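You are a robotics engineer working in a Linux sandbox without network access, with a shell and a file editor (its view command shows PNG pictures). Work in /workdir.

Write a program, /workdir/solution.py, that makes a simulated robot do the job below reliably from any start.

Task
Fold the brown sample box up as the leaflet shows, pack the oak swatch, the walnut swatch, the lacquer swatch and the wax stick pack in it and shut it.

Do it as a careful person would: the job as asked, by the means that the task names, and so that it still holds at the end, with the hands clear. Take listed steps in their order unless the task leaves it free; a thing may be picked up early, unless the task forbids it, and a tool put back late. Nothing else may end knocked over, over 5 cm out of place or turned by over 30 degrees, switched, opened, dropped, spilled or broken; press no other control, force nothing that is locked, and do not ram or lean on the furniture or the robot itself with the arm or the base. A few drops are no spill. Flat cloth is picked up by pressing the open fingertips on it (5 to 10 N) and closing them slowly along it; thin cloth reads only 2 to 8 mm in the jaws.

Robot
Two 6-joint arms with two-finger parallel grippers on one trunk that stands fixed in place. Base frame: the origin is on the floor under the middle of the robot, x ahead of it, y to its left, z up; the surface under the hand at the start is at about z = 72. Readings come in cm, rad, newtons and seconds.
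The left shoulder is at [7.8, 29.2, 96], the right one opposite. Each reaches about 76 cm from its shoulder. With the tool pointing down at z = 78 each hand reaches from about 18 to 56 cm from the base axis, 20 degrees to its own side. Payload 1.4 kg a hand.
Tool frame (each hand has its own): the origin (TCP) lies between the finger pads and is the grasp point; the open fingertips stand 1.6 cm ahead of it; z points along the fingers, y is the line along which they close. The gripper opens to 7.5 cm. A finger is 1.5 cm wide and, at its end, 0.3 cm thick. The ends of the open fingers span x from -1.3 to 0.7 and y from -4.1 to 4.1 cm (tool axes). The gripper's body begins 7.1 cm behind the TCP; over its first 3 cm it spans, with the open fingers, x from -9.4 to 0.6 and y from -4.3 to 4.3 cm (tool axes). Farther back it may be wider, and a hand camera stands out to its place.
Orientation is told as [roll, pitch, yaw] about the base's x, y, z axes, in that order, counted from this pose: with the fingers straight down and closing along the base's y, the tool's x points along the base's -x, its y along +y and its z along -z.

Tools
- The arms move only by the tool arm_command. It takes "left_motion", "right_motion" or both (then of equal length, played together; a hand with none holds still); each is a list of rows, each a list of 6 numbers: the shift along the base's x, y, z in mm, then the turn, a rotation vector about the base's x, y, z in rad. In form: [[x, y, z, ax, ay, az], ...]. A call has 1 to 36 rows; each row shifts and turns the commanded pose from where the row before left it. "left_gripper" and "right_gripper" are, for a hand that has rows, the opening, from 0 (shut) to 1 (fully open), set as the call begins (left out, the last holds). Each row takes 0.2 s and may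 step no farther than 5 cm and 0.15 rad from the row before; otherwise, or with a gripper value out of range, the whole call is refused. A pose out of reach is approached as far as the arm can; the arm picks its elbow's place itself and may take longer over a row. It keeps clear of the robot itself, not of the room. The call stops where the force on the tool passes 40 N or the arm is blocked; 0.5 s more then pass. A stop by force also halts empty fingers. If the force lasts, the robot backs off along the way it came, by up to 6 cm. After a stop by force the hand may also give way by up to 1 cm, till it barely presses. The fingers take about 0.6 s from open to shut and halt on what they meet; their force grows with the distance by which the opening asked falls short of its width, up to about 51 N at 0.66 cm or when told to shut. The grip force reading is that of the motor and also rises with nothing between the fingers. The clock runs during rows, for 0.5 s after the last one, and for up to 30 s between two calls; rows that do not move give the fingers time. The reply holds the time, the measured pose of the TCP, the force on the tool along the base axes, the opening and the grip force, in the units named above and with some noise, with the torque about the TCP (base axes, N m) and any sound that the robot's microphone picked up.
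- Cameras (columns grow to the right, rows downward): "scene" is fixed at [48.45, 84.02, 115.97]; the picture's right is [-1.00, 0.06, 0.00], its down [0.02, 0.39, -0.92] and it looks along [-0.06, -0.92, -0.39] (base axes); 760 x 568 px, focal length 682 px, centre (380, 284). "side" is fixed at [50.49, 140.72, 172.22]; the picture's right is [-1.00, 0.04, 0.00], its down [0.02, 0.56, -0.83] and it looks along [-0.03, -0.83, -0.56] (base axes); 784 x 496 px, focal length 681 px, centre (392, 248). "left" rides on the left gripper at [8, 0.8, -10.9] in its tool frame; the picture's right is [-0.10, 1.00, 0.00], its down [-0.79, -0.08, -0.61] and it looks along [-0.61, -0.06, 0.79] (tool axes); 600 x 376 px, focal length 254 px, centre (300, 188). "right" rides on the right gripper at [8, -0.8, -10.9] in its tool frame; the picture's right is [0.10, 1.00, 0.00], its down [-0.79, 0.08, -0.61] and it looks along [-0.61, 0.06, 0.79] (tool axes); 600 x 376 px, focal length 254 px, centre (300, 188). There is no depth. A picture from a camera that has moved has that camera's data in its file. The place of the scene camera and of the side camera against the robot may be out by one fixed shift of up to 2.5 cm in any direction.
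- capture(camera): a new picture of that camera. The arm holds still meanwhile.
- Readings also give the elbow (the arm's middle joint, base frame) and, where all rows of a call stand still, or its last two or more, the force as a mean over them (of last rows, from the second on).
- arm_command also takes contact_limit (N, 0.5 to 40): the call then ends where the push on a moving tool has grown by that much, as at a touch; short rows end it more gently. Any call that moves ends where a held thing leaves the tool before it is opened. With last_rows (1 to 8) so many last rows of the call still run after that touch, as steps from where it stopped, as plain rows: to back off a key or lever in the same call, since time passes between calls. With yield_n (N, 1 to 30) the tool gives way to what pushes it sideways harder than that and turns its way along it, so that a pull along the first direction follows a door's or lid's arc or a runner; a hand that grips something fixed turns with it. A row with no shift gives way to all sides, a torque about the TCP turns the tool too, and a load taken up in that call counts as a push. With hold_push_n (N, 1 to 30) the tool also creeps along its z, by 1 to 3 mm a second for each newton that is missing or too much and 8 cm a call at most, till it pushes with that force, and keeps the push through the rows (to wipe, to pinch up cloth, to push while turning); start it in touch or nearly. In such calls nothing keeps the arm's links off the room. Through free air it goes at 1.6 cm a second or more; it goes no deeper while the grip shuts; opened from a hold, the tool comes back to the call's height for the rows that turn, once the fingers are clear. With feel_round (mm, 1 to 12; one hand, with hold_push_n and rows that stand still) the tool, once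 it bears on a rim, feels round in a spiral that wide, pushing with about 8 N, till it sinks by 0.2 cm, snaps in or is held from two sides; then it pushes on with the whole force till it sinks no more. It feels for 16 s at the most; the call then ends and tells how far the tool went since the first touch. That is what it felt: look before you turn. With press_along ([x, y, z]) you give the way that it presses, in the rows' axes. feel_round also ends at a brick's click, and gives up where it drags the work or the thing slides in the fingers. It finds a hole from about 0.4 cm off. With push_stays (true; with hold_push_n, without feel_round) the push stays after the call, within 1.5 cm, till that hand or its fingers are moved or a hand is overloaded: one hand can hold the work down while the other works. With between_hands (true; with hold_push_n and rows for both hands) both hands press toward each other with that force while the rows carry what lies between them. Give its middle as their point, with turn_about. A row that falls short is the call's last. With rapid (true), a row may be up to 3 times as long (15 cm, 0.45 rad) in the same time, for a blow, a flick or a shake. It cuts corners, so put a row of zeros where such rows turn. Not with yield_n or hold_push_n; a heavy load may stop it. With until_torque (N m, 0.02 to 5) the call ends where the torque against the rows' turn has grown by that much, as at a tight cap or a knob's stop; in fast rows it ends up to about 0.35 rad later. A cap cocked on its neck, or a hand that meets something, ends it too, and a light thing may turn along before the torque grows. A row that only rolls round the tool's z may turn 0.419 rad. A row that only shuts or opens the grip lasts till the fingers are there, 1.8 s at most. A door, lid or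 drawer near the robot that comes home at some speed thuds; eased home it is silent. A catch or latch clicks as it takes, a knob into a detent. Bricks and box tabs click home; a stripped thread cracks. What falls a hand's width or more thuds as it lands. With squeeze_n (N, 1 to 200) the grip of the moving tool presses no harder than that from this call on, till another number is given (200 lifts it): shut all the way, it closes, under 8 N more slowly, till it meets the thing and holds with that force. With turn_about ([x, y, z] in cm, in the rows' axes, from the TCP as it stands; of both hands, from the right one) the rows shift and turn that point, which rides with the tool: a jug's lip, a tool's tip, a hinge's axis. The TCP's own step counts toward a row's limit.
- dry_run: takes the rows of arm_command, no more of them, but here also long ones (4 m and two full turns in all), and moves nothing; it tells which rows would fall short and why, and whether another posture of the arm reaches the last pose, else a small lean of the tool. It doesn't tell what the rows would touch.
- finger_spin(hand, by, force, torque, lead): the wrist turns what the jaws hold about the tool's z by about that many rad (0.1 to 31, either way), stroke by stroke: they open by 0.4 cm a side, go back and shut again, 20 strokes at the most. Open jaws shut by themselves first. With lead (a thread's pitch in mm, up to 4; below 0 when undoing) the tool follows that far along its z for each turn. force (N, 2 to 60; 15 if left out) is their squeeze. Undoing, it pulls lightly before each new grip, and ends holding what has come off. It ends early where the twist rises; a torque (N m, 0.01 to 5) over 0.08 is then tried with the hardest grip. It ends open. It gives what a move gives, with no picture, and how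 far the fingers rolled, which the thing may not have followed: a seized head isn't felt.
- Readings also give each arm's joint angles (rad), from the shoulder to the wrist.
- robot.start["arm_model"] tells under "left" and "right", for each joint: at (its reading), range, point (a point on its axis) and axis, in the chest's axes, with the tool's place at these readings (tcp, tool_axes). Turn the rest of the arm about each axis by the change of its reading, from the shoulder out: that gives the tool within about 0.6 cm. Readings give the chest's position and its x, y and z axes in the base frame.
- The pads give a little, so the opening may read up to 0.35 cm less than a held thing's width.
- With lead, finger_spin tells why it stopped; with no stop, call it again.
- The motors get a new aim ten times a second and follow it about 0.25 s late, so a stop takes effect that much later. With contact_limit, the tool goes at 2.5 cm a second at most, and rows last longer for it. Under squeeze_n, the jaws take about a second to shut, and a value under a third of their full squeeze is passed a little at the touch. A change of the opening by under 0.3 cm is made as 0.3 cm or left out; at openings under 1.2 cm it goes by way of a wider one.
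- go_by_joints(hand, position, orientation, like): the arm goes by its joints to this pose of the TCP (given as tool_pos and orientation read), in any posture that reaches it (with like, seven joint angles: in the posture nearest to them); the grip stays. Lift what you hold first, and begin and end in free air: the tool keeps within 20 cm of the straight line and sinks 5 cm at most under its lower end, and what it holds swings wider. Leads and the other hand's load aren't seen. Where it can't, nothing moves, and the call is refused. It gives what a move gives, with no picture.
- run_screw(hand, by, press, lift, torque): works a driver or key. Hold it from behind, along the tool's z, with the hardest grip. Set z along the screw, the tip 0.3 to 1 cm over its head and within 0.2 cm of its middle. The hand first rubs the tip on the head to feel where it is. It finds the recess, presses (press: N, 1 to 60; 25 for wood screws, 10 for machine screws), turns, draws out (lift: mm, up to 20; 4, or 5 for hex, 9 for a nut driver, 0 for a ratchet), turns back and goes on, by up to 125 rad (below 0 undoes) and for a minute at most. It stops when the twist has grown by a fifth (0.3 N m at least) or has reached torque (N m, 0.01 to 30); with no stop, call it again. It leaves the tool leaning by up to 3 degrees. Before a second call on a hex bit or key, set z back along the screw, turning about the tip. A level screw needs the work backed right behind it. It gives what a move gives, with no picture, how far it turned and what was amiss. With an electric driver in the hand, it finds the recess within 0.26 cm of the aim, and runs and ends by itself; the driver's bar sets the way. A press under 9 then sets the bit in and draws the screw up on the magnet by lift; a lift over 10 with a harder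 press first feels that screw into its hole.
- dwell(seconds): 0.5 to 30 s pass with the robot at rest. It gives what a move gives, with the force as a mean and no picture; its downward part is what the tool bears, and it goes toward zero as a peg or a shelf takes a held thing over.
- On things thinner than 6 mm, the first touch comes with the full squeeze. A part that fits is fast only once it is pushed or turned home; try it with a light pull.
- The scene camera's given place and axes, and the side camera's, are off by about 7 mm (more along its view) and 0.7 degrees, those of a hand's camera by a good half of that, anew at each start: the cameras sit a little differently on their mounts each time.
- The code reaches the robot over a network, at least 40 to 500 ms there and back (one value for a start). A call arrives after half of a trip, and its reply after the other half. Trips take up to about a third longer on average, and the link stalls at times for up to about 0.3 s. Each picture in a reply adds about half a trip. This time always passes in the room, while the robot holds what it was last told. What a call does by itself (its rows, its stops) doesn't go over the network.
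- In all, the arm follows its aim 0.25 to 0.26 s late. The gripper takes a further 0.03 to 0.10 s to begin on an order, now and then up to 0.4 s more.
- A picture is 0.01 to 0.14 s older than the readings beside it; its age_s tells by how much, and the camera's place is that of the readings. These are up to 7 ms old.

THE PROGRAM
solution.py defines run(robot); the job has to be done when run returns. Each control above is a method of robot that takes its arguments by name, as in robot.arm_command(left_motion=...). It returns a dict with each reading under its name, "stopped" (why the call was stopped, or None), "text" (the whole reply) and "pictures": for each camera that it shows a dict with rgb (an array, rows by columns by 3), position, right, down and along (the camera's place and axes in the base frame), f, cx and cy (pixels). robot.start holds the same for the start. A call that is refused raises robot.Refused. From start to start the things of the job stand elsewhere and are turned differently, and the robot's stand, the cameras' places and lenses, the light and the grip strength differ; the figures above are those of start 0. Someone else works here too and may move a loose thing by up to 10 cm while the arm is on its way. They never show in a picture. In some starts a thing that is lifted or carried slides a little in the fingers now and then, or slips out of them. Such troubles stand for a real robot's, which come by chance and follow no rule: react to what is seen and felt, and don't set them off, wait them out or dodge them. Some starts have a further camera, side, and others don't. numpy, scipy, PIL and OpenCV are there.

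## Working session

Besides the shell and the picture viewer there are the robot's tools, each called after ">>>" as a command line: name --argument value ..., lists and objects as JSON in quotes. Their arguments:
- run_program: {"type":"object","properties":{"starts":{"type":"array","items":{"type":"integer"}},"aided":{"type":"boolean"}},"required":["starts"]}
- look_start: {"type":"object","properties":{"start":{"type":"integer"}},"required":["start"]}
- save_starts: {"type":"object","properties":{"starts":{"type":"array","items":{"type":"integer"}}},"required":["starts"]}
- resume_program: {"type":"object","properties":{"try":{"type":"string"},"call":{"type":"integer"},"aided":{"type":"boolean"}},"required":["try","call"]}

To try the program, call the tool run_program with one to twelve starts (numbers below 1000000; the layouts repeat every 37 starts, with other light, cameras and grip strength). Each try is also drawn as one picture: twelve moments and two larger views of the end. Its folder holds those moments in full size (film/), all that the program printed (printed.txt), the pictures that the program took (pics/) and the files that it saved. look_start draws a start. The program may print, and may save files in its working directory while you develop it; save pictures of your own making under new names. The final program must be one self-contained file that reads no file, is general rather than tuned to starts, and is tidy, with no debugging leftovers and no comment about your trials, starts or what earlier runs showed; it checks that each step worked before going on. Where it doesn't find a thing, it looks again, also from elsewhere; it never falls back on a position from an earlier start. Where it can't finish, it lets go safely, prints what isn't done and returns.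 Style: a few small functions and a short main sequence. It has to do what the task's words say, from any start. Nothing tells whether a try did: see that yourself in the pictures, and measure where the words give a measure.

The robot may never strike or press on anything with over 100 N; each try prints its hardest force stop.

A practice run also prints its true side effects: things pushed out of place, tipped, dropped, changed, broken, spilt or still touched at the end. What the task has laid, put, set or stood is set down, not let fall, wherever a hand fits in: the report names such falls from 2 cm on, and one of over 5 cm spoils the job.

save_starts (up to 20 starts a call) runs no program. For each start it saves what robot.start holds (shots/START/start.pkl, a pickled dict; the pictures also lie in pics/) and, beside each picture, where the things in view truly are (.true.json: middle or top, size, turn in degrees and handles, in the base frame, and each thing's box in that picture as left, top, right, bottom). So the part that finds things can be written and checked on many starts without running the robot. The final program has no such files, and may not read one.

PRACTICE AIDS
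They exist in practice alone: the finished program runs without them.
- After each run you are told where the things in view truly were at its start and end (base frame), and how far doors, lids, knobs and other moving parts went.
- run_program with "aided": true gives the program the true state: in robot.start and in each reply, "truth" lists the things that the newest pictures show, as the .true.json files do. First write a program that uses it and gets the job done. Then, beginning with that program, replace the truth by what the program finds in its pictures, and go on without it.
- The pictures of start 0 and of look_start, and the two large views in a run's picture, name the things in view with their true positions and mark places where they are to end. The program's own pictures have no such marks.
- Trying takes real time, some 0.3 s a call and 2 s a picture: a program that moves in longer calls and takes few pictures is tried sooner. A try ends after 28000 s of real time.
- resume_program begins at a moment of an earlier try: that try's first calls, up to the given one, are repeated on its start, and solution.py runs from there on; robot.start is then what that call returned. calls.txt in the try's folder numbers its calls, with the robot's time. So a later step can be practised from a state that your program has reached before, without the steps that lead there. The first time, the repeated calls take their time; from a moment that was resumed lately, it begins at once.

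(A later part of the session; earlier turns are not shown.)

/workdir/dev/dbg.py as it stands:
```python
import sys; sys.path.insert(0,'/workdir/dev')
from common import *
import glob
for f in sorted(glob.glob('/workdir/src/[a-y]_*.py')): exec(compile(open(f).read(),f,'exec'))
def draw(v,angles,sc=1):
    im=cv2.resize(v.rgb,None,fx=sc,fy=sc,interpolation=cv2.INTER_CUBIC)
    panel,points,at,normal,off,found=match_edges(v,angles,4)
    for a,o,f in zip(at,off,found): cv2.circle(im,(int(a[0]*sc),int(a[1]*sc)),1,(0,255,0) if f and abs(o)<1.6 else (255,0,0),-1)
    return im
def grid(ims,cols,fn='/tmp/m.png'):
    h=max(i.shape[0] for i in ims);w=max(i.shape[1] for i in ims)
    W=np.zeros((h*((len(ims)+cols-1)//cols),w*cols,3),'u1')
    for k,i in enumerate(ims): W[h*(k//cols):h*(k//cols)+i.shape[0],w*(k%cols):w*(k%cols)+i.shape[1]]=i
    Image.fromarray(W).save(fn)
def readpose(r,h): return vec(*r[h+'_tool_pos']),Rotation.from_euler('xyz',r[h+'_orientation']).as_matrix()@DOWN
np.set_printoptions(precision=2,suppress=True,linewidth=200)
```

```bash
cd /workdir; cat src/e_cell.py src/f_fold.py
```

```text
# ---- The robot; poses are (fingertip, tool axes) in the box frame, whose z is 0 on the table ----

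class Hand:
    def __init__(self, cell, name):
        self.cell, self.name = cell, name
        self.arm = Kinematics(cell.reply, name)
        self.offset, self.twist, self.lead = np.zeros(3), np.eye(3), np.zeros(3)
        self.command = self.read()
        tip, axes = self.command
        self.mount = camera_mount([cell.reply["pictures"][name]], (tip - TIP * axes[:, 2], axes))

    def reading(self, key):
        return np.array(self.cell.reply[f"{self.name}_{key}"])

    @property
    def width(self):
        return float(self.reading("gripper_width"))

    @property
    def joints(self):
        return self.reading("joint angles")[JOINTS]

    @property
    def force(self):
        return self.reading("contact_force") @ self.cell.turn

    def read(self):
        axes = Rotation.from_euler("xyz", self.reading("orientation")).as_matrix() @ DOWN
        return self.reading("tool_pos") + TIP * axes[:, 2], axes

    def to_box(self, pose):
        return (pose[0] + self.offset - self.cell.origin) @ self.cell.turn, self.cell.turn.T @ self.twist @ pose[1]

    def to_base(self, pose):
        return self.cell.turn @ pose[0] + self.cell.origin - self.offset, self.twist.T @ self.cell.turn @ pose[1]

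    @property
    def pose(self):
        return self.to_box(self.read())

    @property
    def aim(self):
        tip, axes = self.to_box(self.command)
        return tip - self.lead, axes

    def finger(self, toward):
        """Where the inner edge of the fingertip on that side is."""
        tip, axes = self.pose
        return tip + axes[:, 1] * np.sign(axes[:, 1] @ toward) * self.width / 2

    def toward_shoulder(self, spot):
        return unit(((self.arm.points[0] - self.cell.origin) @ self.cell.turn - spot) * vec(1, 1, 0))

    def solve(self, pose, width=7.5, joints=None):
        """Joint angles for a pose, or None if it is out of reach."""
        tip, axes = self.to_base(pose)
        joints, miss = self.arm.inverse(tip, axes, self.arm.guess(tip, axes) if joints is None else joints)
        return joints if miss < 0.15 and not near_trunk(tip, axes, width) else None

    def sweep(self, path, width=7.5):
        """The room that the arm takes along these poses, or None unless it can follow them with a little to spare."""
        joints, (low, high), balls = None, self.arm.limits.T, []
        for pose in path:
            joints = self.solve(pose, width + 0.6, joints)
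            if joints is None or np.minimum(joints - low, high - joints).min() < 0.04 or joints[2] < 0.8:
                return None
            balls.append(self.arm.shape(joints, width))
        return np.concatenate(balls)

    def pushing(self, pose, force, lever=(0, 0, 0)):
        turn, (tip, axes) = self.cell.turn, self.to_base(pose)
        return self.to_box(self.arm.pushing(tip, axes, self.arm.guess(tip, axes), turn @ force, turn @ vec(*lever)))

    def rows(self, path, step, turn):
        rows, (tip, axes) = [], self.command
        for pose in path:
            new_tip, new_axes = self.to_base((pose[0] + self.lead, pose[1]))
            shift = new_tip - tip - TIP * (new_axes[:, 2] - axes[:, 2])
            spin = rotvec(new_axes @ axes.T)
            count = int(max(1, np.ceil(np.linalg.norm(shift) / step), np.ceil(np.linalg.norm(spin) / turn)))
            rows += [np.r_[10 * shift, spin] / count] * count
            tip, axes = new_tip, new_axes
        return rows

    def follow(self, rows):
        tip, axes = self.command
        for row in rows:
            turned = rot(row[3:]) @ axes
            tip, axes = tip + row[:3] / 10 + TIP * (turned[:, 2] - axes[:, 2]), turned
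        self.command = tip, axes

    def move(self, path, width=None, **options):
        self.cell.move({self: path}, {} if width is None else {self: width}, **options)

    def trim(self, within=0.15):
        """In free air, bring the hand to where it is aimed, by leading the soft joints."""
        pose = self.aim
        for _ in range(4):
            miss = pose[0] - self.pose[0]
            if np.linalg.norm(miss) < within:
                break
            self.lead = np.clip(self.lead + miss, -1.5, 1.5)
            self.move([pose])
        note("  trim", self.cell.robot.n, self.lead, (pose[0] - self.pose[0]), np.degrees(rotvec(pose[1] @ self.pose[1].T)).round(1))  # dev

    def swing(self, joints, width=None):
        """Go through free air to these joint angles."""
        self.lead = np.zeros(3)
        start, _ = self.arm.inverse(*self.command, self.joints)
        count = int(np.abs(joints - start).max() / 0.11) + 1
        path = [self.to_box(self.arm.forward(start + (joints - start) * (k + 1) / count)[:2]) for k in range(count)]
        self.move(path, width, step=4.5, turn=0.145)
        tip, axes = self.read()
        if np.linalg.norm(tip - self.command[0]) > 2 or np.linalg.norm(rotvec(axes @ self.command[1].T)) > 0.1:
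            note("resync", self.name, tip - self.command[0])  # dev
            self.command = tip, axes

    def travel(self, pose, width=None):
        joints = self.solve(pose, self.width if width is None else width)
        if joints is None:
            raise Failed(f"the {self.name} hand cannot reach {np.round(pose[0])}")
        self.swing(joints, width)

    def back_off(self, distance, width=None):
        """Draw the fingers back along themselves, without any push."""
        tip, axes = self.pose
        self.move([(tip, axes), (tip - distance * axes[:, 2], axes)], width)

    def park(self):
        side = 1 if self.name == "left" else -1
        tip = vec(27, 33 * side, 98)
        if np.linalg.norm(self.command[0] - tip) > 3:
            self.swing(self.arm.inverse(tip, DOWN, self.arm.guess(tip, DOWN))[0])

    def view(self):
        """A picture of the hand's camera, placed in the box frame."""
        view = View(self.cell.robot.capture(camera=self.name)["pictures"][self.name])
        tip, axes = self.pose
        view.eye, view.axes = tip + axes @ (self.mount[0] - TIP * Z), axes @ self.mount[1]
        return view

    def look(self, slid=0.0, **unsure):
        """Measure where the hand is against the box, and the hinges named (each with how unsure it is, in degrees).

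        slid tells how far (cm) the box may have slid. Returns the share of each panel's edges that was found.
        """
        cell, view, (tip, axes) = self.cell, self.view(), self.pose
        before = dict(cell.angles), view.eye, view.axes  # dev
        spread = vec(0.5 + slid, 0.5 + slid, 0.5, 2, 2, 3 + 2 * slid)
        fit_view(view, cell.angles, tip, spread, {}, (24, 16, 10, 6), [name for name in unsure if unsure[name] > 5])
        for name in unsure:
            if unsure[name] > 5:
                scan_hinge(view, cell.angles, [name], unsure[name])
        counts = fit_view(view, cell.angles, tip, spread / 2, dict.fromkeys(unsure, 6), (8, 6, 4, 3))
        seen_axes = view.axes @ self.mount[1].T
        seen = view.eye - seen_axes @ (self.mount[0] - TIP * Z)
        share = slid ** 2 / (slid ** 2 + 0.3 ** 2)
        anchor = cell.origin + cell.turn @ tip
        cell.turn = cell.turn @ rot(-share * rotvec(seen_axes @ axes.T)[2] * Z)
        cell.origin = anchor - cell.turn @ (tip + share * (seen - tip) * vec(1, 1, 0))
        read_tip, read_axes = self.read()
        self.offset, self.twist = cell.origin + cell.turn @ seen - read_tip, cell.turn @ seen_axes @ read_axes.T
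        looked(self, view, before, slid, unsure, counts)  # dev
        return {name: good / max(total, 4) for name, (good, total) in counts.items()}


class Cell:
    def __init__(self, robot):
        self.robot, self.reply = robot, robot.start
        self.origin, self.turn = vec(0, 0, 72), np.eye(3)
        self.angles = dict.fromkeys(HINGES, 0.0)
        self.left, self.right = Hand(self, "left"), Hand(self, "right")

    def other(self, hand):
        return self.left if hand is self.right else self.right

    def move(self, paths, widths, step=2.5, turn=0.12, settle=0, **options):
        """Move the hands through their poses; the widths are in cm."""
        rows = {hand: hand.rows(path, step, turn) for hand, path in paths.items()}
        count = max(max(map(len, rows.values())) + settle, 1)
        options.update({hand.name + "_gripper": min(max(width / 7.5, 0), 1) for hand, width in widths.items()})
        for start in range(0, count, 36):
            part = {hand: (own + [np.zeros(6)] * count)[start:min(start + 36, count)] for hand, own in rows.items()}
            motions = {hand.name + "_motion": [row.tolist() for row in own] for hand, own in part.items()}
            self.reply = self.robot.arm_command(**motions, **options)
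            for hand, own in part.items():
                hand.follow(own)
            if self.reply["stopped"] or "out of reach" in self.reply["text"]:
                for hand in part:
                    if self.reply["stopped"] or hand.name + " hand out of reach" in self.reply["text"]:
                        hand.command = hand.read()
                raise Failed(self.reply["stopped"] or "a pose was out of reach")


# ---- Folding ----

def reachable(options, poses):
    """The options (each begins with a hand) whose poses and opening that hand can follow, with the room it takes."""
    for option in options:
        room = option[0].sweep(*poses(*option))
        if room is not None:
            yield option, room


def choose(options, poses, what):
    for option, _ in reachable(options, poses):
        return option
    raise Failed(f"no hand can reach {what}")


class Flap:
    """A panel's hinge as it lies now: a point on it, the way out when flat, the way up, and the way along."""

    def __init__(self, angles, name):
        turn, shift = panel_frames({**angles, name: 0})[name]
        _, point, out, outline = PANELS[name]
        self.point, self.out, self.up = turn @ point + shift, turn @ out, turn @ Z
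        self.along = turn @ np.abs(np.cross(Z, out))
        self.length = ((outline - point[:2]) @ out[:2]).max()

    def way(self, angle):
        return np.cos(np.radians(angle)) * self.out + np.sin(np.radians(angle)) * self.up

    def at(self, angle, radius, along=0.0, inward=0.0):
        return self.point + radius * self.way(angle) + along * self.along + inward * self.way(angle + 90)

    def axes(self, angle, tilt, side):
        """Tool axes in the flap's plane, tilted along the hinge; side tells toward which end the camera looks."""
        cos, sin, way = np.cos(np.radians(tilt)), np.sin(np.radians(tilt)), self.way(angle)
        return tool_axes(cos * way + sin * self.along, side * (cos * self.along - sin * way))

    def finger_pose(self, tip, axes, width, toward):
        """The pose that puts the fingertip on that side at a place."""
        return tip - width / 2 * axes[:, 1] * np.sign(axes[:, 1] @ toward), axes


def pinch_path(hand, flap, along, side):
    """Poses that roll the open hand about its inner fingertip, which presses on the card next to a flap."""
    pivot, path = flap.at(0, flap.length - 7.0, along, CARD / 2), []
    for lean, width, lift, press in ((-3.5, 7.5, 1.2, 0), (-3.5, 7.5, -0.3, 0), (-3.5, 7.5, 0, 26), (-3.5, 7.0, 0, 26),
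                                     (3, 6.9, 0, 26), (12, 6.8, 0, 26), (20, 6.6, 0, 26), (27, 6.3, 0, 24), (33, 6, 0, 22)):
        pose = flap.finger_pose(pivot + lift * Z, flap.axes(90 + lean, 0, side), width + 0.3, -flap.out)
        path.append(hand.pushing(pose, -press * Z, pivot - pose[0]) if press else pose)
    return path


def pinch_lift(cell, name, hands, places):
    """Crease a flat flap so that its edge stays off the table."""
    flap = Flap(cell.angles, name)
    hand, along, side = choose(product(hands, places, (1, -1)),
                               lambda hand, *how: (pinch_path(hand, flap, *how), 7.5), name)
    note("--- pinch", name, hand.name, along, side)  # dev
    cell.other(hand).park()
    for _ in range(4):
        tip, axes = pinch_path(hand, flap, along, side)[0]
        hand.travel((tip + 5 * Z, axes), 7.5)
        hand.look(slid=0.4, **{name: 4})
        path = pinch_path(hand, flap, along, side)
        hand.move(path[:1])
        hand.trim()
        hand.move(path[1:3], step=1.2, settle=1)
        hand.move(path[3:4], 0, squeeze_n=16, settle=6)
        where(hand, "shut", name)  # dev
        hand.move(path[4:], turn=0.04, settle=1)
        where(hand, "rolled", name)  # dev
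        lifted = hand.width > 3.8
        hand.move([hand.pushing(hand.pose, -8 * Z)], 7.5, settle=1)
        hand.move([(tip + 0.5 * Z - flap.out, flap.axes(105, 0, side)), (tip + 5 * Z, axes)])
        cell.angles[name] = 15 if lifted else 6
        hand.look(slid=0.5, **{name: 8})
        if lifted and cell.angles[name] > 10:
            return hand
    raise Failed(f"the {name} does not come up")


def holding_path(hand, spot, lean, turn, press=16):
    toward = hand.toward_shoulder(spot)
    axes = tool_axes(leaning(toward, lean), turn_z(turn) @ toward)
    return [(spot + 7 * Z, axes), (spot + 1.2 * Z, axes), (spot, axes), hand.pushing((spot, axes), -press * Z)]


def hold_for(holder, spots, options, poses, what):
    """Press on the card at one of the spots, clear of one of the other hand's options. Returns that option."""
    works, best = list(reachable(options, poses)), (0.8, None, None)
    holds = product([holder], [vec(*spot, CARD) for spot in spots], (10, 20, 30, 38), (0, 40, -40, 80, -80))
    for hold, room in reachable(holds if works else (), lambda *hold: (holding_path(*hold)[2:], 0)):
        for option, taken in works:
            clear = gap(room, taken)
            if best[0] < clear and best[0] < 2.5:
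                best = clear, hold, option
        if best[0] >= 2.5:
            break
    _, hold, option = best
    if hold is None:
        raise Failed(f"the hands cannot both reach {what}")
    note("--- hold", holder.name, *hold[1:], "for", what, *option[1:], "of", len(works), "gap", best[0])  # dev
    option[0].park()
    holder.travel(holding_path(*hold)[0], 0)
    holder.look(slid=0.3)
    holder.move(holding_path(*hold)[1:], step=1.5, settle=1)
    where(holder, "holding")  # dev
    return option


def resting(most):
    """The angle to which a crease springs back."""
    return 0.68 * (most - 17)


def roll_pose(hand, flap, angle, along, tilt, side, press=0.0):
    pose = flap.at(angle, flap.length - 2.0, along), flap.axes(angle, tilt, side)
    return hand.pushing(pose, -press * Z) if press else pose


def scoop_path(flap, along, tilt, side):
    """Poses that bring one fingertip under a flap that is barely off the table, and then shut on it."""
    axes, corner = flap.axes(48, tilt, side), 0.45 * abs(np.sin(np.radians(tilt)))
    return [flap.finger_pose(flap.at(0, flap.length + out, along, height + corner), axes, width, flap.out)
            for out, height, width in ((2.5, 4.5, 3), (1.2, 0.75, 3), (0.4, 0.25, 3), (-1.4, 0.2, 3),
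                                       (-1.5, 0.2, 2.5), (-1.7, 0.35, 1.5), (-2.0, 1.05, 0.6))]


def roll_limit(hand, name, goal, along, tilt, side):
    """How far a hand can turn a flap that it takes by its faces."""
    angles = hand.cell.angles
    flap, start = Flap(angles, name), angles[name]
    if start < 40:
        before, start = scoop_path(flap, along, tilt, side)[:4], 48
    else:
        before = [(flap.at(start, flap.length + 4, along), flap.axes(start, tilt, side))]
    if hand.sweep(before, 3) is None:
        return 0
    reached = 0
    for angle in np.linspace(start, goal, int((goal - start) / 7) + 2):
        pose = roll_pose(hand, flap, angle, along, tilt, side)
        if hand.sweep([pose], 0.3) is None or hand_meets(pose, 0.3, card_points({**angles, name: angle}, [name])):
            break
        reached = angle
    return reached


def take_flap(hand, name, along, tilt, side):
    """Grip a flap by its faces. Returns the angle at which it is held."""
    cell = hand.cell
    flap, angle = Flap(cell.angles, name), cell.angles[name]
    if angle < 40:
        path, angle = scoop_path(flap, along, tilt, side), 48
        hand.travel(path[0], 3)
        hand.look(slid=0.4, **{name: 4})
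        hand.move(path[1:2])
        hand.trim()
        hand.move(path[2:4], step=0.7, settle=1)
        where(hand, "around", name)  # dev
        hand.move(path[4:] + [roll_pose(hand, flap, angle, along, tilt, side)], 0, squeeze_n=200, settle=3)
    else:
        tip, axes = roll_pose(hand, flap, angle, along, tilt, side)
        hand.travel((tip - 6 * axes[:, 2], axes), 4)
        hand.look(slid=0.4, **{name: 6})
        angle = cell.angles[name]
        tip, axes = roll_pose(hand, flap, angle, along, tilt, side)
        hand.move([(tip - 3 * axes[:, 2], axes)])
        hand.trim(0.25)
        hand.move([(tip, axes)], step=1.2)
        hand.move([(tip, axes)], 0, squeeze_n=200, settle=3)
    where(hand, "gripped", name)  # dev
    return angle


def fold_side(cell, name, wanted=84):
    """Turn a side wall past upright until it stays up by itself."""
    for _ in range(5):
        if cell.angles[name] < 10:
            pinch_lift(cell, name, (cell.right, cell.left), (2, 5, -2, -5))
        if cell.angles[name] > wanted - 4:
            return
        goal, best = wanted / 0.68 + 17 + 4, (0,)
        for option in product((cell.right, cell.left), (0, 4, -4), (0, 20, -20, -35, -45), (-1, 1)):
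            limit = roll_limit(option[0], name, goal, *option[1:])
            if limit > best[0] + 4:
                best = limit, *option
            if limit > goal - 4:
                break
        if resting(best[0]) < cell.angles[name] + 4:
            raise Failed(f"no hand can turn the {name} any farther")
        limit, hand, *how = best
        note("--- roll", name, limit, hand.name, *how)  # dev
        cell.other(hand).park()
        flap, start = Flap(cell.angles, name), take_flap(hand, name, *how)
        hand.move([roll_pose(hand, flap, angle, *how, press=3) for angle in np.linspace(start, limit, 9)], turn=0.07, settle=2)
        where(hand, "rolled", name)  # dev
        rest = cell.angles[name] = resting(limit)
        hand.move([roll_pose(hand, flap, angle, *how) for angle in np.linspace(limit, max(rest + 6, start), 5)], turn=0.09)
        where(hand, "back", name)  # dev
        hand.move([hand.aim], 4, settle=1)
        hand.back_off(6)
        hand.look(slid=1.2, **{name: 12})
    raise Failed(f"the {name} does not stay up")
```

```bash
cd /workdir; cat src/c_view.py src/d_kin.py dev/hooks.py dev/x5.py dev/mk2 dev/fake.py
```

```text
# ---- Pictures ----

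class View:
    """One picture with its camera; eye and axes are in whatever frame the caller sets."""

    def __init__(self, picture):
        self.rgb = np.asarray(picture["rgb"])
        self.eye = vec(*picture["position"])
        u, _, v = np.linalg.svd(np.array([picture["right"], picture["down"], picture["along"]]).T)
        self.axes = u @ v
        self.f, self.centre = picture["f"], vec(picture["cx"], picture["cy"])
        colour = self.rgb.astype(np.float32)
        self.brown = cv2.GaussianBlur(colour[..., 0] - colour[..., 2], (0, 0), 0.6)
        self.level = max(float(np.percentile(self.brown, 97)), 25.0)
        bright = colour.max(2)
        dark = (bright < 0.42 * np.percentile(bright, 90)) & (self.brown < 0.22 * self.level)
        thick = cv2.morphologyEx(dark.astype(np.uint8), cv2.MORPH_OPEN, np.ones((9, 9)))
        self.masked = cv2.dilate(thick, np.ones((9, 9)))

    def pixels(self, points):
        local = (points - self.eye) @ self.axes
        return local[..., :2] / np.maximum(local[..., 2:], 0.5) * self.f + self.centre

    def rays(self, pixels):
        flat = (np.asarray(pixels, float) - self.centre) / self.f
        return np.concatenate([flat, np.ones_like(flat[..., :1])], -1) @ self.axes.T

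    def on_plane(self, pixels, z):
        rays = self.rays(pixels)
        return self.eye + rays * ((z - self.eye[2]) / rays[..., 2])[..., None]

    def shift(self, step, about):
        turn = rot(step[3:])
        self.eye, self.axes = about + turn @ (self.eye - about) + step[:3], turn @ self.axes


def sample(image, pixels, order=1, outside=0.0):
    return map_coordinates(image, [pixels[..., 1] - 0.5, pixels[..., 0] - 0.5], order=order, cval=outside)


def edge_profiles(view, angles, radius):
    """How strongly brown ends at each offset across each edge that the model predicts."""
    panel, points, along, across = visible_edges(angles, view.eye)
    at = view.pixels(points)
    tangent = unit(view.pixels(points + 0.05 * along) - at)
    normal = np.c_[tangent[:, 1], -tangent[:, 0]]
    normal *= np.sign(((view.pixels(points + 0.05 * across) - at) * normal).sum(1))[:, None]
    keep = (sample(view.masked, at, 0, 1) == 0) & ((points - view.eye) @ view.axes[:, 2] > 2)
    panel, points, at, normal, tangent = panel[keep], points[keep], at[keep], normal[keep], tangent[keep]
    offsets = np.arange(-radius - 1, radius + 1.01, 0.5)
    line = at[:, None] + offsets[None, :, None] * normal[:, None]
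    values = sum(sample(view.brown, line + k * tangent[:, None]) for k in (-1.5, 0, 1.5)) / 3
    drop = (values[:, :-4] - values[:, 4:]) / view.level
    drop *= sample(view.masked, line[:, 2:-2], 0, 1) == 0
    return panel, points, at, normal, offsets[2:-2], np.clip(drop, 0, None)


def match_edges(view, angles, radius):
    panel, points, at, normal, offsets, drop = edge_profiles(view, angles, radius)
    score = np.minimum(drop, 0.3 + 0.3 * drop) * (1 - 0.5 * (offsets / (radius + 0.5)) ** 2)
    best = score.argmax(1)
    near = np.abs(offsets[None] - offsets[best][:, None]) <= 1.0
    weights = near * drop ** 2 + 1e-9 * near
    return panel, points, at, normal, (weights * offsets).sum(1) / weights.sum(1), drop[np.arange(len(best)), best] > 0.1


def fit_view(view, angles, about, spread, free, radii, unsure=()):
    """Move the view (about a point) and the free hinges until the model's edges lie on the picture's.

    spread: how far the view may be off (three in cm, three in degrees); free: the same for hinges.
    The panels that hang on the unsure hinges are left out.
    """
    prior = 1 / np.r_[spread[:3], np.radians(spread[3:]), np.radians(list(free.values()))] ** 2
    total = np.zeros(len(prior))
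    for radius in radii:
        panel, points, at, normal, offset, found = match_edges(view, angles, radius)
        for name in unsure:
            found &= ~CARRIED[name][panel]
        if found.sum() < 8:
            break
        frames = panel_frames(angles)
        motions = [np.broadcast_to(-axis, points.shape) for axis in np.eye(3)]
        motions += [-np.cross(axis, points - about - total[:3]) for axis in np.eye(3)]
        for name in free:
            turn, shift = frames[name]
            _, point, out, _ = PANELS[name]
            motions.append(np.cross(turn @ vec(out[1], -out[0], 0), points - turn @ point - shift) * CARRIED[name][panel, None])
        jacobian = np.stack([((view.pixels(points + 1e-4 * m) - at) * normal).sum(1) * 1e4 for m in motions], 1)
        step, noise = np.zeros(len(prior)), max(radius / 4, 0.8)
        for scale in (3, 2, 1.5, 1, 1, 1):
            weight = found / (1 + ((offset - jacobian @ step) / (scale * noise)) ** 2) / (2 * noise) ** 2
            step = np.linalg.solve(jacobian.T @ (jacobian * weight[:, None]) + np.diag(prior),
                                   jacobian.T @ (weight * offset) - prior * total)
        view.shift(step[:6], about + total[:3])
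        for name, change in zip(free, step[6:]):
            angles[name] += np.degrees(change)
        total += step
    panel, _, _, _, offset, found = match_edges(view, angles, 4)
    good = found & (np.abs(offset) < 1.6)
    return {name: (int(good[panel == i].sum()), int((panel == i).sum())) for i, name in enumerate(NAMES)}


def scan_hinge(view, angles, hinges, spread):
    """Set hinges that bend together to the angle, near the expected one, that the picture bears out best."""
    def support(change):
        trial = {**angles, **{name: angles[name] + change for name in hinges}}
        panel, _, _, _, _, drop = edge_profiles(view, trial, 3)
        seen = np.minimum(drop[CARRIED[hinges[0]][panel]].max(1, initial=0), 0.3) / 0.3
        return (seen - 0.4).sum() - (change / spread) ** 2

    change = max(np.linspace(-2 * spread, 2 * spread, 25), key=support)
    for name in hinges:
        angles[name] += change


def finger_tips(pictures):
    """Pixels of the two open fingertips, from pictures with different backgrounds."""
    bright = np.max([np.asarray(p["rgb"]).max(2) for p in pictures], 0).astype(np.float32)
    tips = []
    for column, lean in ((230, -1), (370, 1)):
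        patch = cv2.resize(bright[130:220, column - 45:column + 45], None, fx=4, fy=4, interpolation=cv2.INTER_LINEAR)
        seed = (330, 180 + lean * 60)
        finger = np.median(patch[seed[0] - 10:seed[0] + 10, seed[1] - 10:seed[1] + 10])
        dark = (patch < 0.55 * finger + 0.45 * np.percentile(patch[:200], 50)).astype(np.uint8)
        _, labels = cv2.connectedComponents(cv2.morphologyEx(dark, cv2.MORPH_OPEN, cv2.getStructuringElement(cv2.MORPH_ELLIPSE, (15, 15))))
        rows, columns = np.nonzero(labels == labels[seed])
        top = rows.min()
        tips.append((column - 45 + (columns[rows < top + 10].mean() + 0.5) / 4, 130 + top / 4))
    return np.array(tips)


def camera_mount(pictures, tool):
    """The hand camera's place and axes in the tool frame, set so that it sees the fingertips where they are."""
    view = View(pictures[0])
    view.eye, view.axes = (view.eye - tool[0]) @ tool[1], tool[1].T @ view.axes
    rays = unit(view.rays(finger_tips(pictures)))
    across = [np.eye(3) - np.outer(ray, ray) for ray in rays]
    tips = [vec(0.5, -3.97, TIP), vec(0.5, 3.97, TIP)]
    eye = np.linalg.solve(sum(across), sum(a @ tip for a, tip in zip(across, tips)))
    return (eye if np.linalg.norm(eye - view.eye) < 1.8 else view.eye), view.axes


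# ---- Arm kinematics ----

JOINTS = [0, 1, 3, 4, 5, 6]
STIFFNESS = vec(80, 80, 80, 10, 10, 10)
FINGER = np.array([(0, 0.6, 0.25), (1.6, 1.3, 0.5), (3, 2.5, 0.8), (4.7, 4, 1.5), (6.5, 7.3, 2.4), (8, 9.4, 2.55),
                   (10.5, 9.4, 2.55)])


def hand_points(width):
    """Points on the outside of the hand, in the tool's axes from the middle between the fingertips."""
    points = [(x, side * (width / 2 + thickness), -behind) for behind, flare, thickness in FINGER
              for x in np.linspace(-flare, 0.6, 2 + int(behind / 2)) for side in (1, -1)]
    points += [(x, y, z) for x in (-9.4, -4.4, 0.6) for y in (-4.3, 0, 4.3) for z in (-8.7, -11.7)]
    points += [2.8 * heading(turn) + vec(-4.45, 0, z) for turn in range(0, 360, 60) for z in (-14, -18, -22)]
    points += [(x, y, z) for x in (4, 7.8, 10.3) for y in (-1.8, 1.8) for z in (-12.3, -15)]
    return np.array(points)


def hand_meets(pose, width, points, margin=0.3):
    """Whether the hand, short of its very tips, meets the table or any of the points."""
    own = hand_points(width)
    if (own[own[:, 2] < -2] @ pose[1][2]).min() + pose[0][2] < margin:
        return True
    x, y, z = ((points - pose[0]) @ pose[1]).T
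    y, behind = np.abs(y), -z
    flare, thickness = (np.interp(behind, FINGER[:, 0], FINGER[:, i]) + margin for i in (1, 2))
    finger = (np.abs(behind - 5.5) < 5.5) & (x > -flare) & (x < 0.6 + margin) & (y > width / 2 - margin) & (y < width / 2 + thickness)
    palm = (np.abs(behind - 10.2) < 1.5 + margin) & (np.abs(x + 4.4) < 5 + margin) & (y < 4.3 + margin)
    wrist = (np.abs(behind - 20) < 9) & (np.hypot(x + 4.45, y) < 3 + margin)
    camera = (np.abs(behind - 13.6) < 1.4 + margin) & (np.abs(x - 5) < 5.3 + margin) & (y < 1.8 + margin)
    return (finger | palm | wrist | camera).any()


def gap(balls, others):
    """The least distance between two sets of balls (rows of x, y, z, radius)."""
    return (cdist(balls[:, :3], others[:, :3]) - balls[:, 3:] - others[:, 3]).min()


def near_trunk(tip, axes, width):
    points = hand_points(width) @ axes.T + tip
    return ((points[:, 0] < 16.9) & (np.abs(points[:, 2] - 84) < 5.7)).any()


class Kinematics:
    def __init__(self, start, hand):
        model, chest = start["arm_model"][hand], vec(*start["chest position"])
        self.zero = np.array(model["at"])[JOINTS]
        self.limits = np.array(model["range"])[JOINTS]
        self.points = np.array(model["point"])[JOINTS] + chest
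        self.axes = unit(np.array(model["axis"])[JOINTS])
        self.tool = np.array(model["tool_axes"]).T
        self.tip = vec(*model["tcp"]) + chest + TIP * self.tool[:, 2]

    def forward(self, joints):
        """The fingertip's place, the tool's axes, the Jacobian there, and points on the joints."""
        turn, shift, points, axes = np.eye(3), np.zeros(3), [], []
        for point, axis, change in zip(self.points, self.axes, joints - self.zero):
            points.append(turn @ point + shift)
            axes.append(turn @ axis)
            own = rot(axis * change)
            turn, shift = turn @ own, shift + turn @ (point - own @ point)
        tip, points, axes = turn @ self.tip + shift, np.array(points), np.array(axes)
        return tip, turn @ self.tool, np.r_[np.cross(axes, tip - points).T, axes.T], points

    def shape(self, joints, width):
        """Balls that cover the hand, the wrist and the forearm."""
        tip, axes, jacobian, points = self.forward(joints)
        hand = hand_points(width) @ axes.T + tip
        links = [*np.linspace(points[2], points[3], 7), points[4], points[4] - 2.5 * jacobian[3:, 4]]
        return np.r_[np.c_[hand, np.zeros(len(hand))], np.c_[links, np.full(len(links), 3.7)]]

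    def guess(self, tip, axes):
        """Joint angles from which to search for a pose."""
        out = unit((tip - 15 * axes[:, 2] - self.points[0]) * vec(1, 1, 0))
        plain = tool_axes(-axes[:, 2], np.cross(np.cross(Z, out), axes[:, 2]))
        roll = np.arctan2(axes[:, 0] @ plain[:, 1], axes[:, 0] @ plain[:, 0])
        sense = self.axes[0, 2]
        return vec(sense * np.arctan2(out[1], out[0]), 0.6, 1.2, 0.8, 1.57, sense * np.clip(roll, -2, 2))

    def inverse(self, tip, axes, joints):
        """Joint angles for a pose, and by how much (cm) they miss it."""
        for _ in range(30):
            at, turned, jacobian, _ = self.forward(joints)
            miss = np.r_[tip - at, 20 * rotvec(axes @ turned.T)]
            if np.linalg.norm(miss) < 0.02:
                break
            jacobian[3:] *= 20
            step = np.linalg.solve(jacobian.T @ jacobian + 2 * np.eye(6), jacobian.T @ miss)
            joints = np.clip(joints + step / max(1, np.abs(step).max() / 0.4), *self.limits.T)
        return joints, float(np.linalg.norm(miss))

    def pushing(self, tip, axes, joints, force, lever=(0, 0, 0)):
        """The pose to command so that the soft joints push with this force (N), or as much of it as they bear."""
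        joints, _ = self.inverse(tip, axes, joints)
        at, turned, jacobian, _ = self.forward(joints)
        torque = (jacobian[:3].T @ force + jacobian[3:].T @ np.cross(lever, force)) / 100
        pushed, bent, _, _ = self.forward(joints + torque / STIFFNESS)
        excess = max(np.linalg.norm(pushed - at) / 11.5, np.linalg.norm(rotvec(bent @ turned.T)) / 0.36, 1)
        pushed, bent, _, _ = self.forward(joints + torque / STIFFNESS / excess)
        return tip + pushed - at, bent @ turned.T @ axes


import pickle, os, time
LOG = open('log.txt', 'w')
TRUTH = {}
SHORT = {'right side':'sideR','left side':'sideL','right front ear':'fearR','left front ear':'fearL','right back ear':'bearR','left back ear':'bearL',
         'front wall':'front','wall top':'top','inner wall':'inner','back wall':'back','lid':'lid','lid flap':'tuck','right lid wing':'wingR','left lid wing':'wingL'}
def fmt(x):
    if isinstance(x,(np.ndarray,float)): return str(np.round(x,2).tolist()).replace(' ','')
    return x
def note(*a):
    print(*map(fmt,a),file=LOG,flush=True)
class Spy:
    """wraps the robot: counts calls, keeps truth, logs odd text"""
    def __init__(s,robot): s.r=robot; s.start=robot.start; s.Refused=robot.Refused; s.n=0; s.take(robot.start); s.hist=[]
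    def take(s,r):
        for l in r['text'].split('\n'):
            if l.strip() and not l.startswith(('t:','left_','right_','chest','taken','left joints','right joints','stopped in','stops so')): note('TXT',s.n,l[:260])
        for t in r.get('truth',[]):
            n=t['name'].replace('brown sample box ',''); TRUTH[SHORT.get(n,n.replace('brown sample ',''))]=dict(t,call=s.n)
        return r
    def __getattr__(s,name):
        f=getattr(s.r,name)
        def call(**kw):
            r=f(**kw); s.n+=1; s.take(r)
            if r.get('stopped'): note('STOP',s.n,r['stopped'])
            s.hist.append((s.n,name,kw,{k:v for k,v in r.items() if k not in('pictures','truth')}))
            return r
        return call
def true_angles(fresh=None):
    return {k:t['now'] for k,t in TRUTH.items() if k in HINGES and (fresh is None or t['call']>=fresh)}
def angs(d): return ' '.join('%s=%.0f'%(k,v) for k,v in d.items() if abs(v)>1.5)
def box_error(cell):
    b=TRUTH.get('box')
    if not b: return ''
    t=TRUTH.get('inside')
    c=vec(*b['centre'])
    return 'boxerr %s %.1f%s'%(fmt(((c-cell.origin)@cell.turn)[:2].round(1)),wrap(b['yaw']-np.degrees(np.arctan2(cell.turn[1,0],cell.turn[0,0]))),' tilt %s'%b['tilt'] if b.get('tilt') else '')
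LOOKS=[]
def looked(hand,view,before,slid,unsure,counts):
    c=hand.cell; ta=true_angles()
    note('look',c.robot.n,hand.name[0],np.sum(list(counts.values()),0),'off',hand.offset.round(1),np.degrees(rotvec(hand.twist)).round(1),box_error(c),*['%s %.0f/%s'%(k,c.angles[k],'%.0f'%ta[k] if k in ta else '?') for k in unsure])
    LOOKS.append(dict(n=c.robot.n,hand=hand.name,rgb=view.rgb,f=view.f,centre=view.centre,eye=view.eye,axes=view.axes,before=before,tip=hand.pose[0],slid=slid,unsure=unsure,angles=dict(c.angles),truth=ta))
def where(hand,tag='',*names):
    c=hand.cell; ta=true_angles(c.robot.n)
    note(' ',tag,c.robot.n,hand.name[0],'tip',hand.pose[0].round(1),'w',hand.width,'g',round(float(hand.reading('grasp_force'))),'F',hand.force.round().astype(int),angs({k:v for k,v in ta.items() if not names or k in names}),box_error(c))
def truebox(cell):
    b=TRUTH['box']; cell.origin=vec(*b['centre'][:2],72); cell.turn=turn_z(b['yaw'])
def checkpoint(cell,tag,**extra):
    r=cell.robot; cell.robot=None; rep=cell.reply; cell.reply=None
    state=dict(cell={k:v for k,v in vars(cell).items() if k not in HANDS},hands={h:{k:(vars(v) if k=='arm' else v) for k,v in vars(getattr(cell,h)).items() if k!='cell'} for h in HANDS},
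               reply={k:v for k,v in rep.items() if k!='pictures'},truth=dict(TRUTH),n=r.n,extra=extra)
    pickle.dump(state,open('cp_%s.pkl'%tag,'wb')); cell.robot=r; cell.reply=rep
    note('CHECKPOINT',tag,'call',r.n)
def restore(robot,blob):
    import base64,zlib
    st=pickle.loads(zlib.decompress(base64.b64decode(blob))); cell=Cell.__new__(Cell); vars(cell).update(st['cell']); TRUTH.update(st['truth'])
    cell.robot=robot; cell.reply=st['reply']; robot.n=st['n']
    for h in HANDS:
        hand=Hand.__new__(Hand); vars(hand).update(st['hands'][h]); arm=Kinematics.__new__(Kinematics); vars(arm).update(hand.arm); hand.arm=arm; hand.cell=cell; setattr(cell,h,hand)
    cell.extra=st['extra']
    return cell
def run(robot):
    import traceback
    robot=Spy(robot)
    try: job(robot)
    except Exception: note(traceback.format_exc()[-900:])
    note('END',angs(true_angles()))
    pickle.dump(LOOKS,open('looks.pkl','wb')); pickle.dump(robot.hist,open('hist.pkl','wb'))
def job(robot):
    cell=Cell(robot); truebox(cell); L,R=cell.left,cell.right
    for name in ('sideR','sideL'):
        fold_side(cell,name); checkpoint(cell,name)
#!/usr/bin/env python3
# mk2 experiment.py [checkpoint.pkl]
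import sys,glob,base64,zlib,py_compile
s=''.join(open(f).read() for f in sorted(glob.glob('/workdir/src/[a-y]_*.py')))+open('/workdir/dev/hooks.py').read()+open(sys.argv[1]).read()
s+='\nBLOB=%r\n'%(base64.b64encode(zlib.compress(open(sys.argv[2],'rb').read())).decode() if len(sys.argv)>2 else None)
open('/workdir/solution.py','w').write(s); py_compile.compile('/workdir/solution.py',doraise=True)
# offline dry test: a robot that goes exactly where it is told; looks do nothing.  fake.py xN.py start [x y yaw]
import sys,os,time
exec(open('/workdir/dev/dbg.py').read())
os.makedirs('/tmp/fake',exist_ok=True); os.chdir('/tmp/fake')
exec(open('/workdir/dev/hooks.py').read()); exec(open('/workdir/'+sys.argv[1]).read()); BLOB=None
if os.environ.get('CP'):
    import base64,zlib; BLOB=base64.b64encode(zlib.compress(open('/workdir/'+os.environ['CP'],'rb').read()))
S,T=load(int(sys.argv[2])); S['truth']=list(T.values())
if len(sys.argv)>3:
    b=T['brown sample box']; b['centre'][:2]=map(float,sys.argv[3:5]); b['yaw']=float(sys.argv[5])
class Fake:
    Refused=Exception
    def __init__(s): s.start=S; s.r={k:v for k,v in S.items() if k not in('pictures','truth')}; s.r['text']=''; s.r['stopped']=None; s.cell=None
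    def arm_command(s,**kw):
        r=dict(s.r)
        for h in HANDS:
            if h+'_motion' in kw:
                p,A=readpose(r,h)
                for row in kw[h+'_motion']:
                    assert np.linalg.norm(row[:3])<=50 and np.linalg.norm(row[3:])<=.15,row
                    p=p+np.array(row[:3])/10; A=rot(row[3:])@A
                r[h+'_tool_pos']=p; r[h+'_orientation']=Rotation.from_matrix(A@DOWN).as_euler('xyz')
                K=Kinematics(S,h); q,m=K.inverse(p+TIP*A[:,2],A,K.guess(p+TIP*A[:,2],A)); j=np.zeros(7); j[JOINTS]=q; r[h+'_joint angles']=j
                if m>.3: note('UNREACH',h,p)
                if h+'_gripper' in kw: r[h+'_gripper_width']=max(7.5*kw[h+'_gripper'],4.5 if kw.get('squeeze_n',200)<30 else 0.2)
        s.r=r; return r
    def dwell(s,**kw): return s.r
Hand.look=lambda self,slid=0,**u: dict.fromkeys(NAMES,1.0)
Hand.view=lambda self: None
where=lambda *a: None
_n=note
note=lambda *a: None if a[0]=='  trim' else _n(*a)
t=time.time(); run(Fake()); print(open('log.txt').read()); print('%.1fs'%(time.time()-t))
```

```bash
cd /workdir; dev/mk2 dev/x5.py; ls start0/pics; ls
```

```text
000_left.json
000_left.png
000_right.json
000_right.png
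000_scene.json
000_scene.png
000_side.json
000_side.png
__pycache__
dev
pics
runs
shots
solution.py
src
start0
```

>>> run_program --starts '[17]' --aided true

```text
start 17: the program ran to its end; ended at 60 s after 35 calls; force stops 0; side effects: none; picture: runs/027_start17/film.png
truly, at the start (base frame, cm): brown sample box middle [38.3, -12.4, 72.1], turned -134.0 degrees; oak swatch middle [55.4, 20.8, 72.9], turned 96.0 degrees; brown sample box inside top [38.4, -12.6, 72.3], turned -134.0 degrees; walnut swatch middle [44.4, 15.7, 72.9], turned 167.0 degrees; lacquer swatch middle [75.2, 20.5, 72.9], turned 99.0 degrees; wax stick pack middle [66.4, 8.3, 72.9], turned 107.0 degrees; brown sample box front wall middle [31.1, -5.4, 72.1], turned to -0.0 degrees (shut 90.0, open 0.0); brown sample box wall top middle [29.2, -3.6, 72.1], turned to -0.0 degrees (shut 90.0, open 0.0); brown sample box right front ear middle [23.3, -13.2, 72.1], turned to -0.0 degrees (shut 90.0, open 0.0); brown sample box right side middle [30.6, -20.3, 72.1], turned to 0.0 degrees (shut 90.0, open 0.0); brown sample box inner wall middle [27.3, -1.7, 72.1], turned to 0.0 degrees (shut 90.0, open 0.0); brown sample box left front ear middle [38.6, 2.6, 72.1], turned to -0.0 degrees (shut 90.0, open 0.0); brown sample box left side middle [46.0, -4.5, 72.1], turned to 0.0 degrees (shut 90.0, open 0.0); brown sample box back wall middle [45.5, -19.4, 72.1], turned to -0.0 degrees (shut 90.0, open 0.0); brown sample box right back ear middle [37.8, -27.3, 72.1], turned to 0.0 degrees (shut 90.0, open 0.0); brown sample box left back ear middle [53.1, -11.5, 72.1], turned to 0.0 degrees (shut 90.0, open 0.0)
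truly, at the end (base frame, cm): brown sample box middle [36.8, -11.5, 72.2], turned -138.0 degrees; oak swatch middle [55.4, 20.8, 72.9], turned 96.0 degrees; brown sample box inside top [36.9, -11.6, 72.3], turned -138.0 degrees; walnut swatch middle [44.4, 15.7, 72.9], turned 167.0 degrees; lacquer swatch middle [75.2, 20.5, 72.9], turned 99.0 degrees; wax stick pack middle [66.4, 8.3, 72.9], turned 107.0 degrees; brown sample box right back ear middle [36.5, -25.3, 74.3], turned to 0.0 degrees (shut 90.0, open 0.0); brown sample box right side middle [29.8, -17.9, 74.3], turned to 67.6 degrees (shut 90.0, open 0.0); brown sample box right lid wing middle [42.8, -32.9, 72.2], turned to 0.0 degrees (shut 90.0, open 0.0); brown sample box right front ear middle [22.9, -10.3, 74.3], turned to -0.0 degrees (shut 90.0, open 0.0); brown sample box back wall middle [43.6, -18.9, 72.2], turned to -0.1 degrees (shut 90.0, open 0.0); brown sample box lid middle [50.0, -26.0, 72.1], turned to 0.1 degrees (shut 90.0, open 0.0); brown sample box front wall middle [30.1, -4.1, 72.2], turned to 0.1 degrees (shut 90.0, open 0.0); brown sample box lid flap middle [56.0, -32.7, 72.1], turned to -0.0 degrees (shut 90.0, open 0.0); brown sample box wall top middle [28.3, -2.1, 72.2], turned to -0.0 degrees (shut 90.0, open 0.0); brown sample box left front ear middle [38.1, 3.5, 72.2], turned to 0.2 degrees (shut 90.0, open 0.0)
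truly, parts that move: brown sample box front wall turns from 90 (shut) to 0 (open) degrees: -0 at the start, -0.1 to 0.3 on the way, 0.1 at the end; brown sample box wall top turns from 90 (shut) to 0 (open) degrees: -0 at the start, -0 to -0 on the way, -0 at the end; brown sample box right front ear turns from 90 (shut) to 0 (open) degrees: -0 at the start, -0 to -0 on the way, -0 at the end; brown sample box right side turns from 90 (shut) to 0 (open) degrees: 0 at the start, 0 to 124.6 on the way, 67.6 at the end; brown sample box inner wall turns from 90 (shut) to 0 (open) degrees: 0 at the start, 0 to 0 on the way, -0 at the end; brown sample box left front ear turns from 90 (shut) to 0 (open) degrees: -0 at the start, -0 to 0.2 on the way, 0.2 at the end; brown sample box left side turns from 90 (shut) to 0 (open) degrees: 0 at the start, 0 to 0.3 on the way, 0.3 at the end; brown sample box back wall turns from 90 (shut) to 0 (open) degrees: -0 at the start, -0.4 to 2.2 on the way, -0.1 at the end
```

```bash
cd /workdir; cat $(dev/last)/log.txt | cut -c1-220
```

```text
--- pinch sideR right 2 -1
look 3 r [171,171] off [0.0,0.0,0.2] [1.9,1.4,-1.1] boxerr [-0.1,0.4] -1.9 sideR 1/0
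  trim 5 [0.01,-0.02,-0.21] [0.01,-0.07,-0.03] [0.0,-0.1,0.1]
  shut 7 r tip [10.8,1.7,-0.1] w 6.46 g 15 F [0,-1,26]  boxerr [0.2,0.5] -1.9
  rolled 8 r tip [9.5,2.0,1.8] w 4.88 g 0 F [0,1,19] sideR=29 boxerr [-0.2,0.5] -1.9
look 11 r [154,155] off [0.0,-0.1,0.1] [1.9,1.5,-1.1] boxerr [-0.2,0.5] -2.9 sideR 21/20
--- roll sideR 116.95 right 4 20 -1
look 13 r [142,174] off [0.3,-0.1,0.8] [3.1,1.2,-0.7] boxerr [-0.6,0.7] -2.2 sideR 21/20
  trim 17 [-0.08,0.14,-0.06] [0.01,-0.02,0.03] [0.4,0.1,-0.1]
  around 18 r tip [10.8,4.0,1.6] w 2.95 g 0 F [-1,0,1] sideR=20 boxerr [-0.6,0.6] -2.2
  gripped 19 r tip [10.0,4.0,2.6] w 0.23 g 52 F [0,0,3] sideR=44 boxerr [-1.5,0.8] -3.2
  rolled 20 r tip [6.5,3.5,4.0] w 0.21 g 53 F [-1,2,8] sideR=116 boxerr [-1.0,0.4] -5.2
  back 21 r tip [9.4,3.3,3.9] w 0.2 g 54 F [0,0,5] sideR=75 boxerr [-0.5,-0.2] -3.2 tilt 2
look 24 r [109,160] off [0.3,-0.1,1.1] [2.4,1.6,-0.6] boxerr [0.4,0.4] -1.8 sideR 51/60
--- roll sideR 124.5 right 4 20 -1
look 26 r [129,176] off [0.6,-0.0,0.9] [3.2,2.1,-0.5] boxerr [-0.1,0.5] -1.6 sideR 56/60
  trim 27 [0.0,0.0,0.0] [0.03,-0.05,0.03] [-0.0,-0.3,0.1]
  gripped 29 r tip [10.1,3.9,2.5] w 0.21 g 53 F [0,0,2] sideR=55 boxerr [-0.1,0.5] -2.6
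  rolled 30 r tip [7.2,3.5,3.2] w 0.21 g 53 F [1,0,4] sideR=125 boxerr [0.1,0.4] -4.6
  back 31 r tip [9.6,3.2,3.3] w 0.21 g 53 F [0,0,3] sideR=81 boxerr [0.5,-0.3] -3.6 tilt 2
look 34 r [92,123] off [0.6,-0.1,1.1] [2.5,2.0,-0.4] boxerr [0.6,0.4] -2.1 sideR 74/68
--- roll sideR 144.53 left 4 -35 -1
Traceback (most recent call last):
  File "solution.py", line 918, in run
    try: job(robot)
         ~~~^^^^^^^
  File "solution.py", line 925, in job
    fold_side(cell,name); checkpoint(cell,name)
    ~~~~~~~~~^^^^^^^^^^^
  File "solution.py", line 845, in fold_side
    flap, start = Flap(cell.angles, name), take_flap(hand, name, *how)
                                           ~~~~~~~~~^^^^^^^^^^^^^^^^^^
  File "solution.py", line 814, in take_flap
    hand.travel((tip - 6 * axes[:, 2], axes), 4)
    ~~~~~~~~~~~^^^^^^^^^^^^^^^^^^^^^^^^^^^^^^^^^
  File "solution.py", line 578, in travel
    raise Failed(f"the {self.name} hand cannot reach {np.round(pose[0])}")
<run_path>.Failed: the left hand cannot reach [11.  1.  7.]

END sideR=68
```

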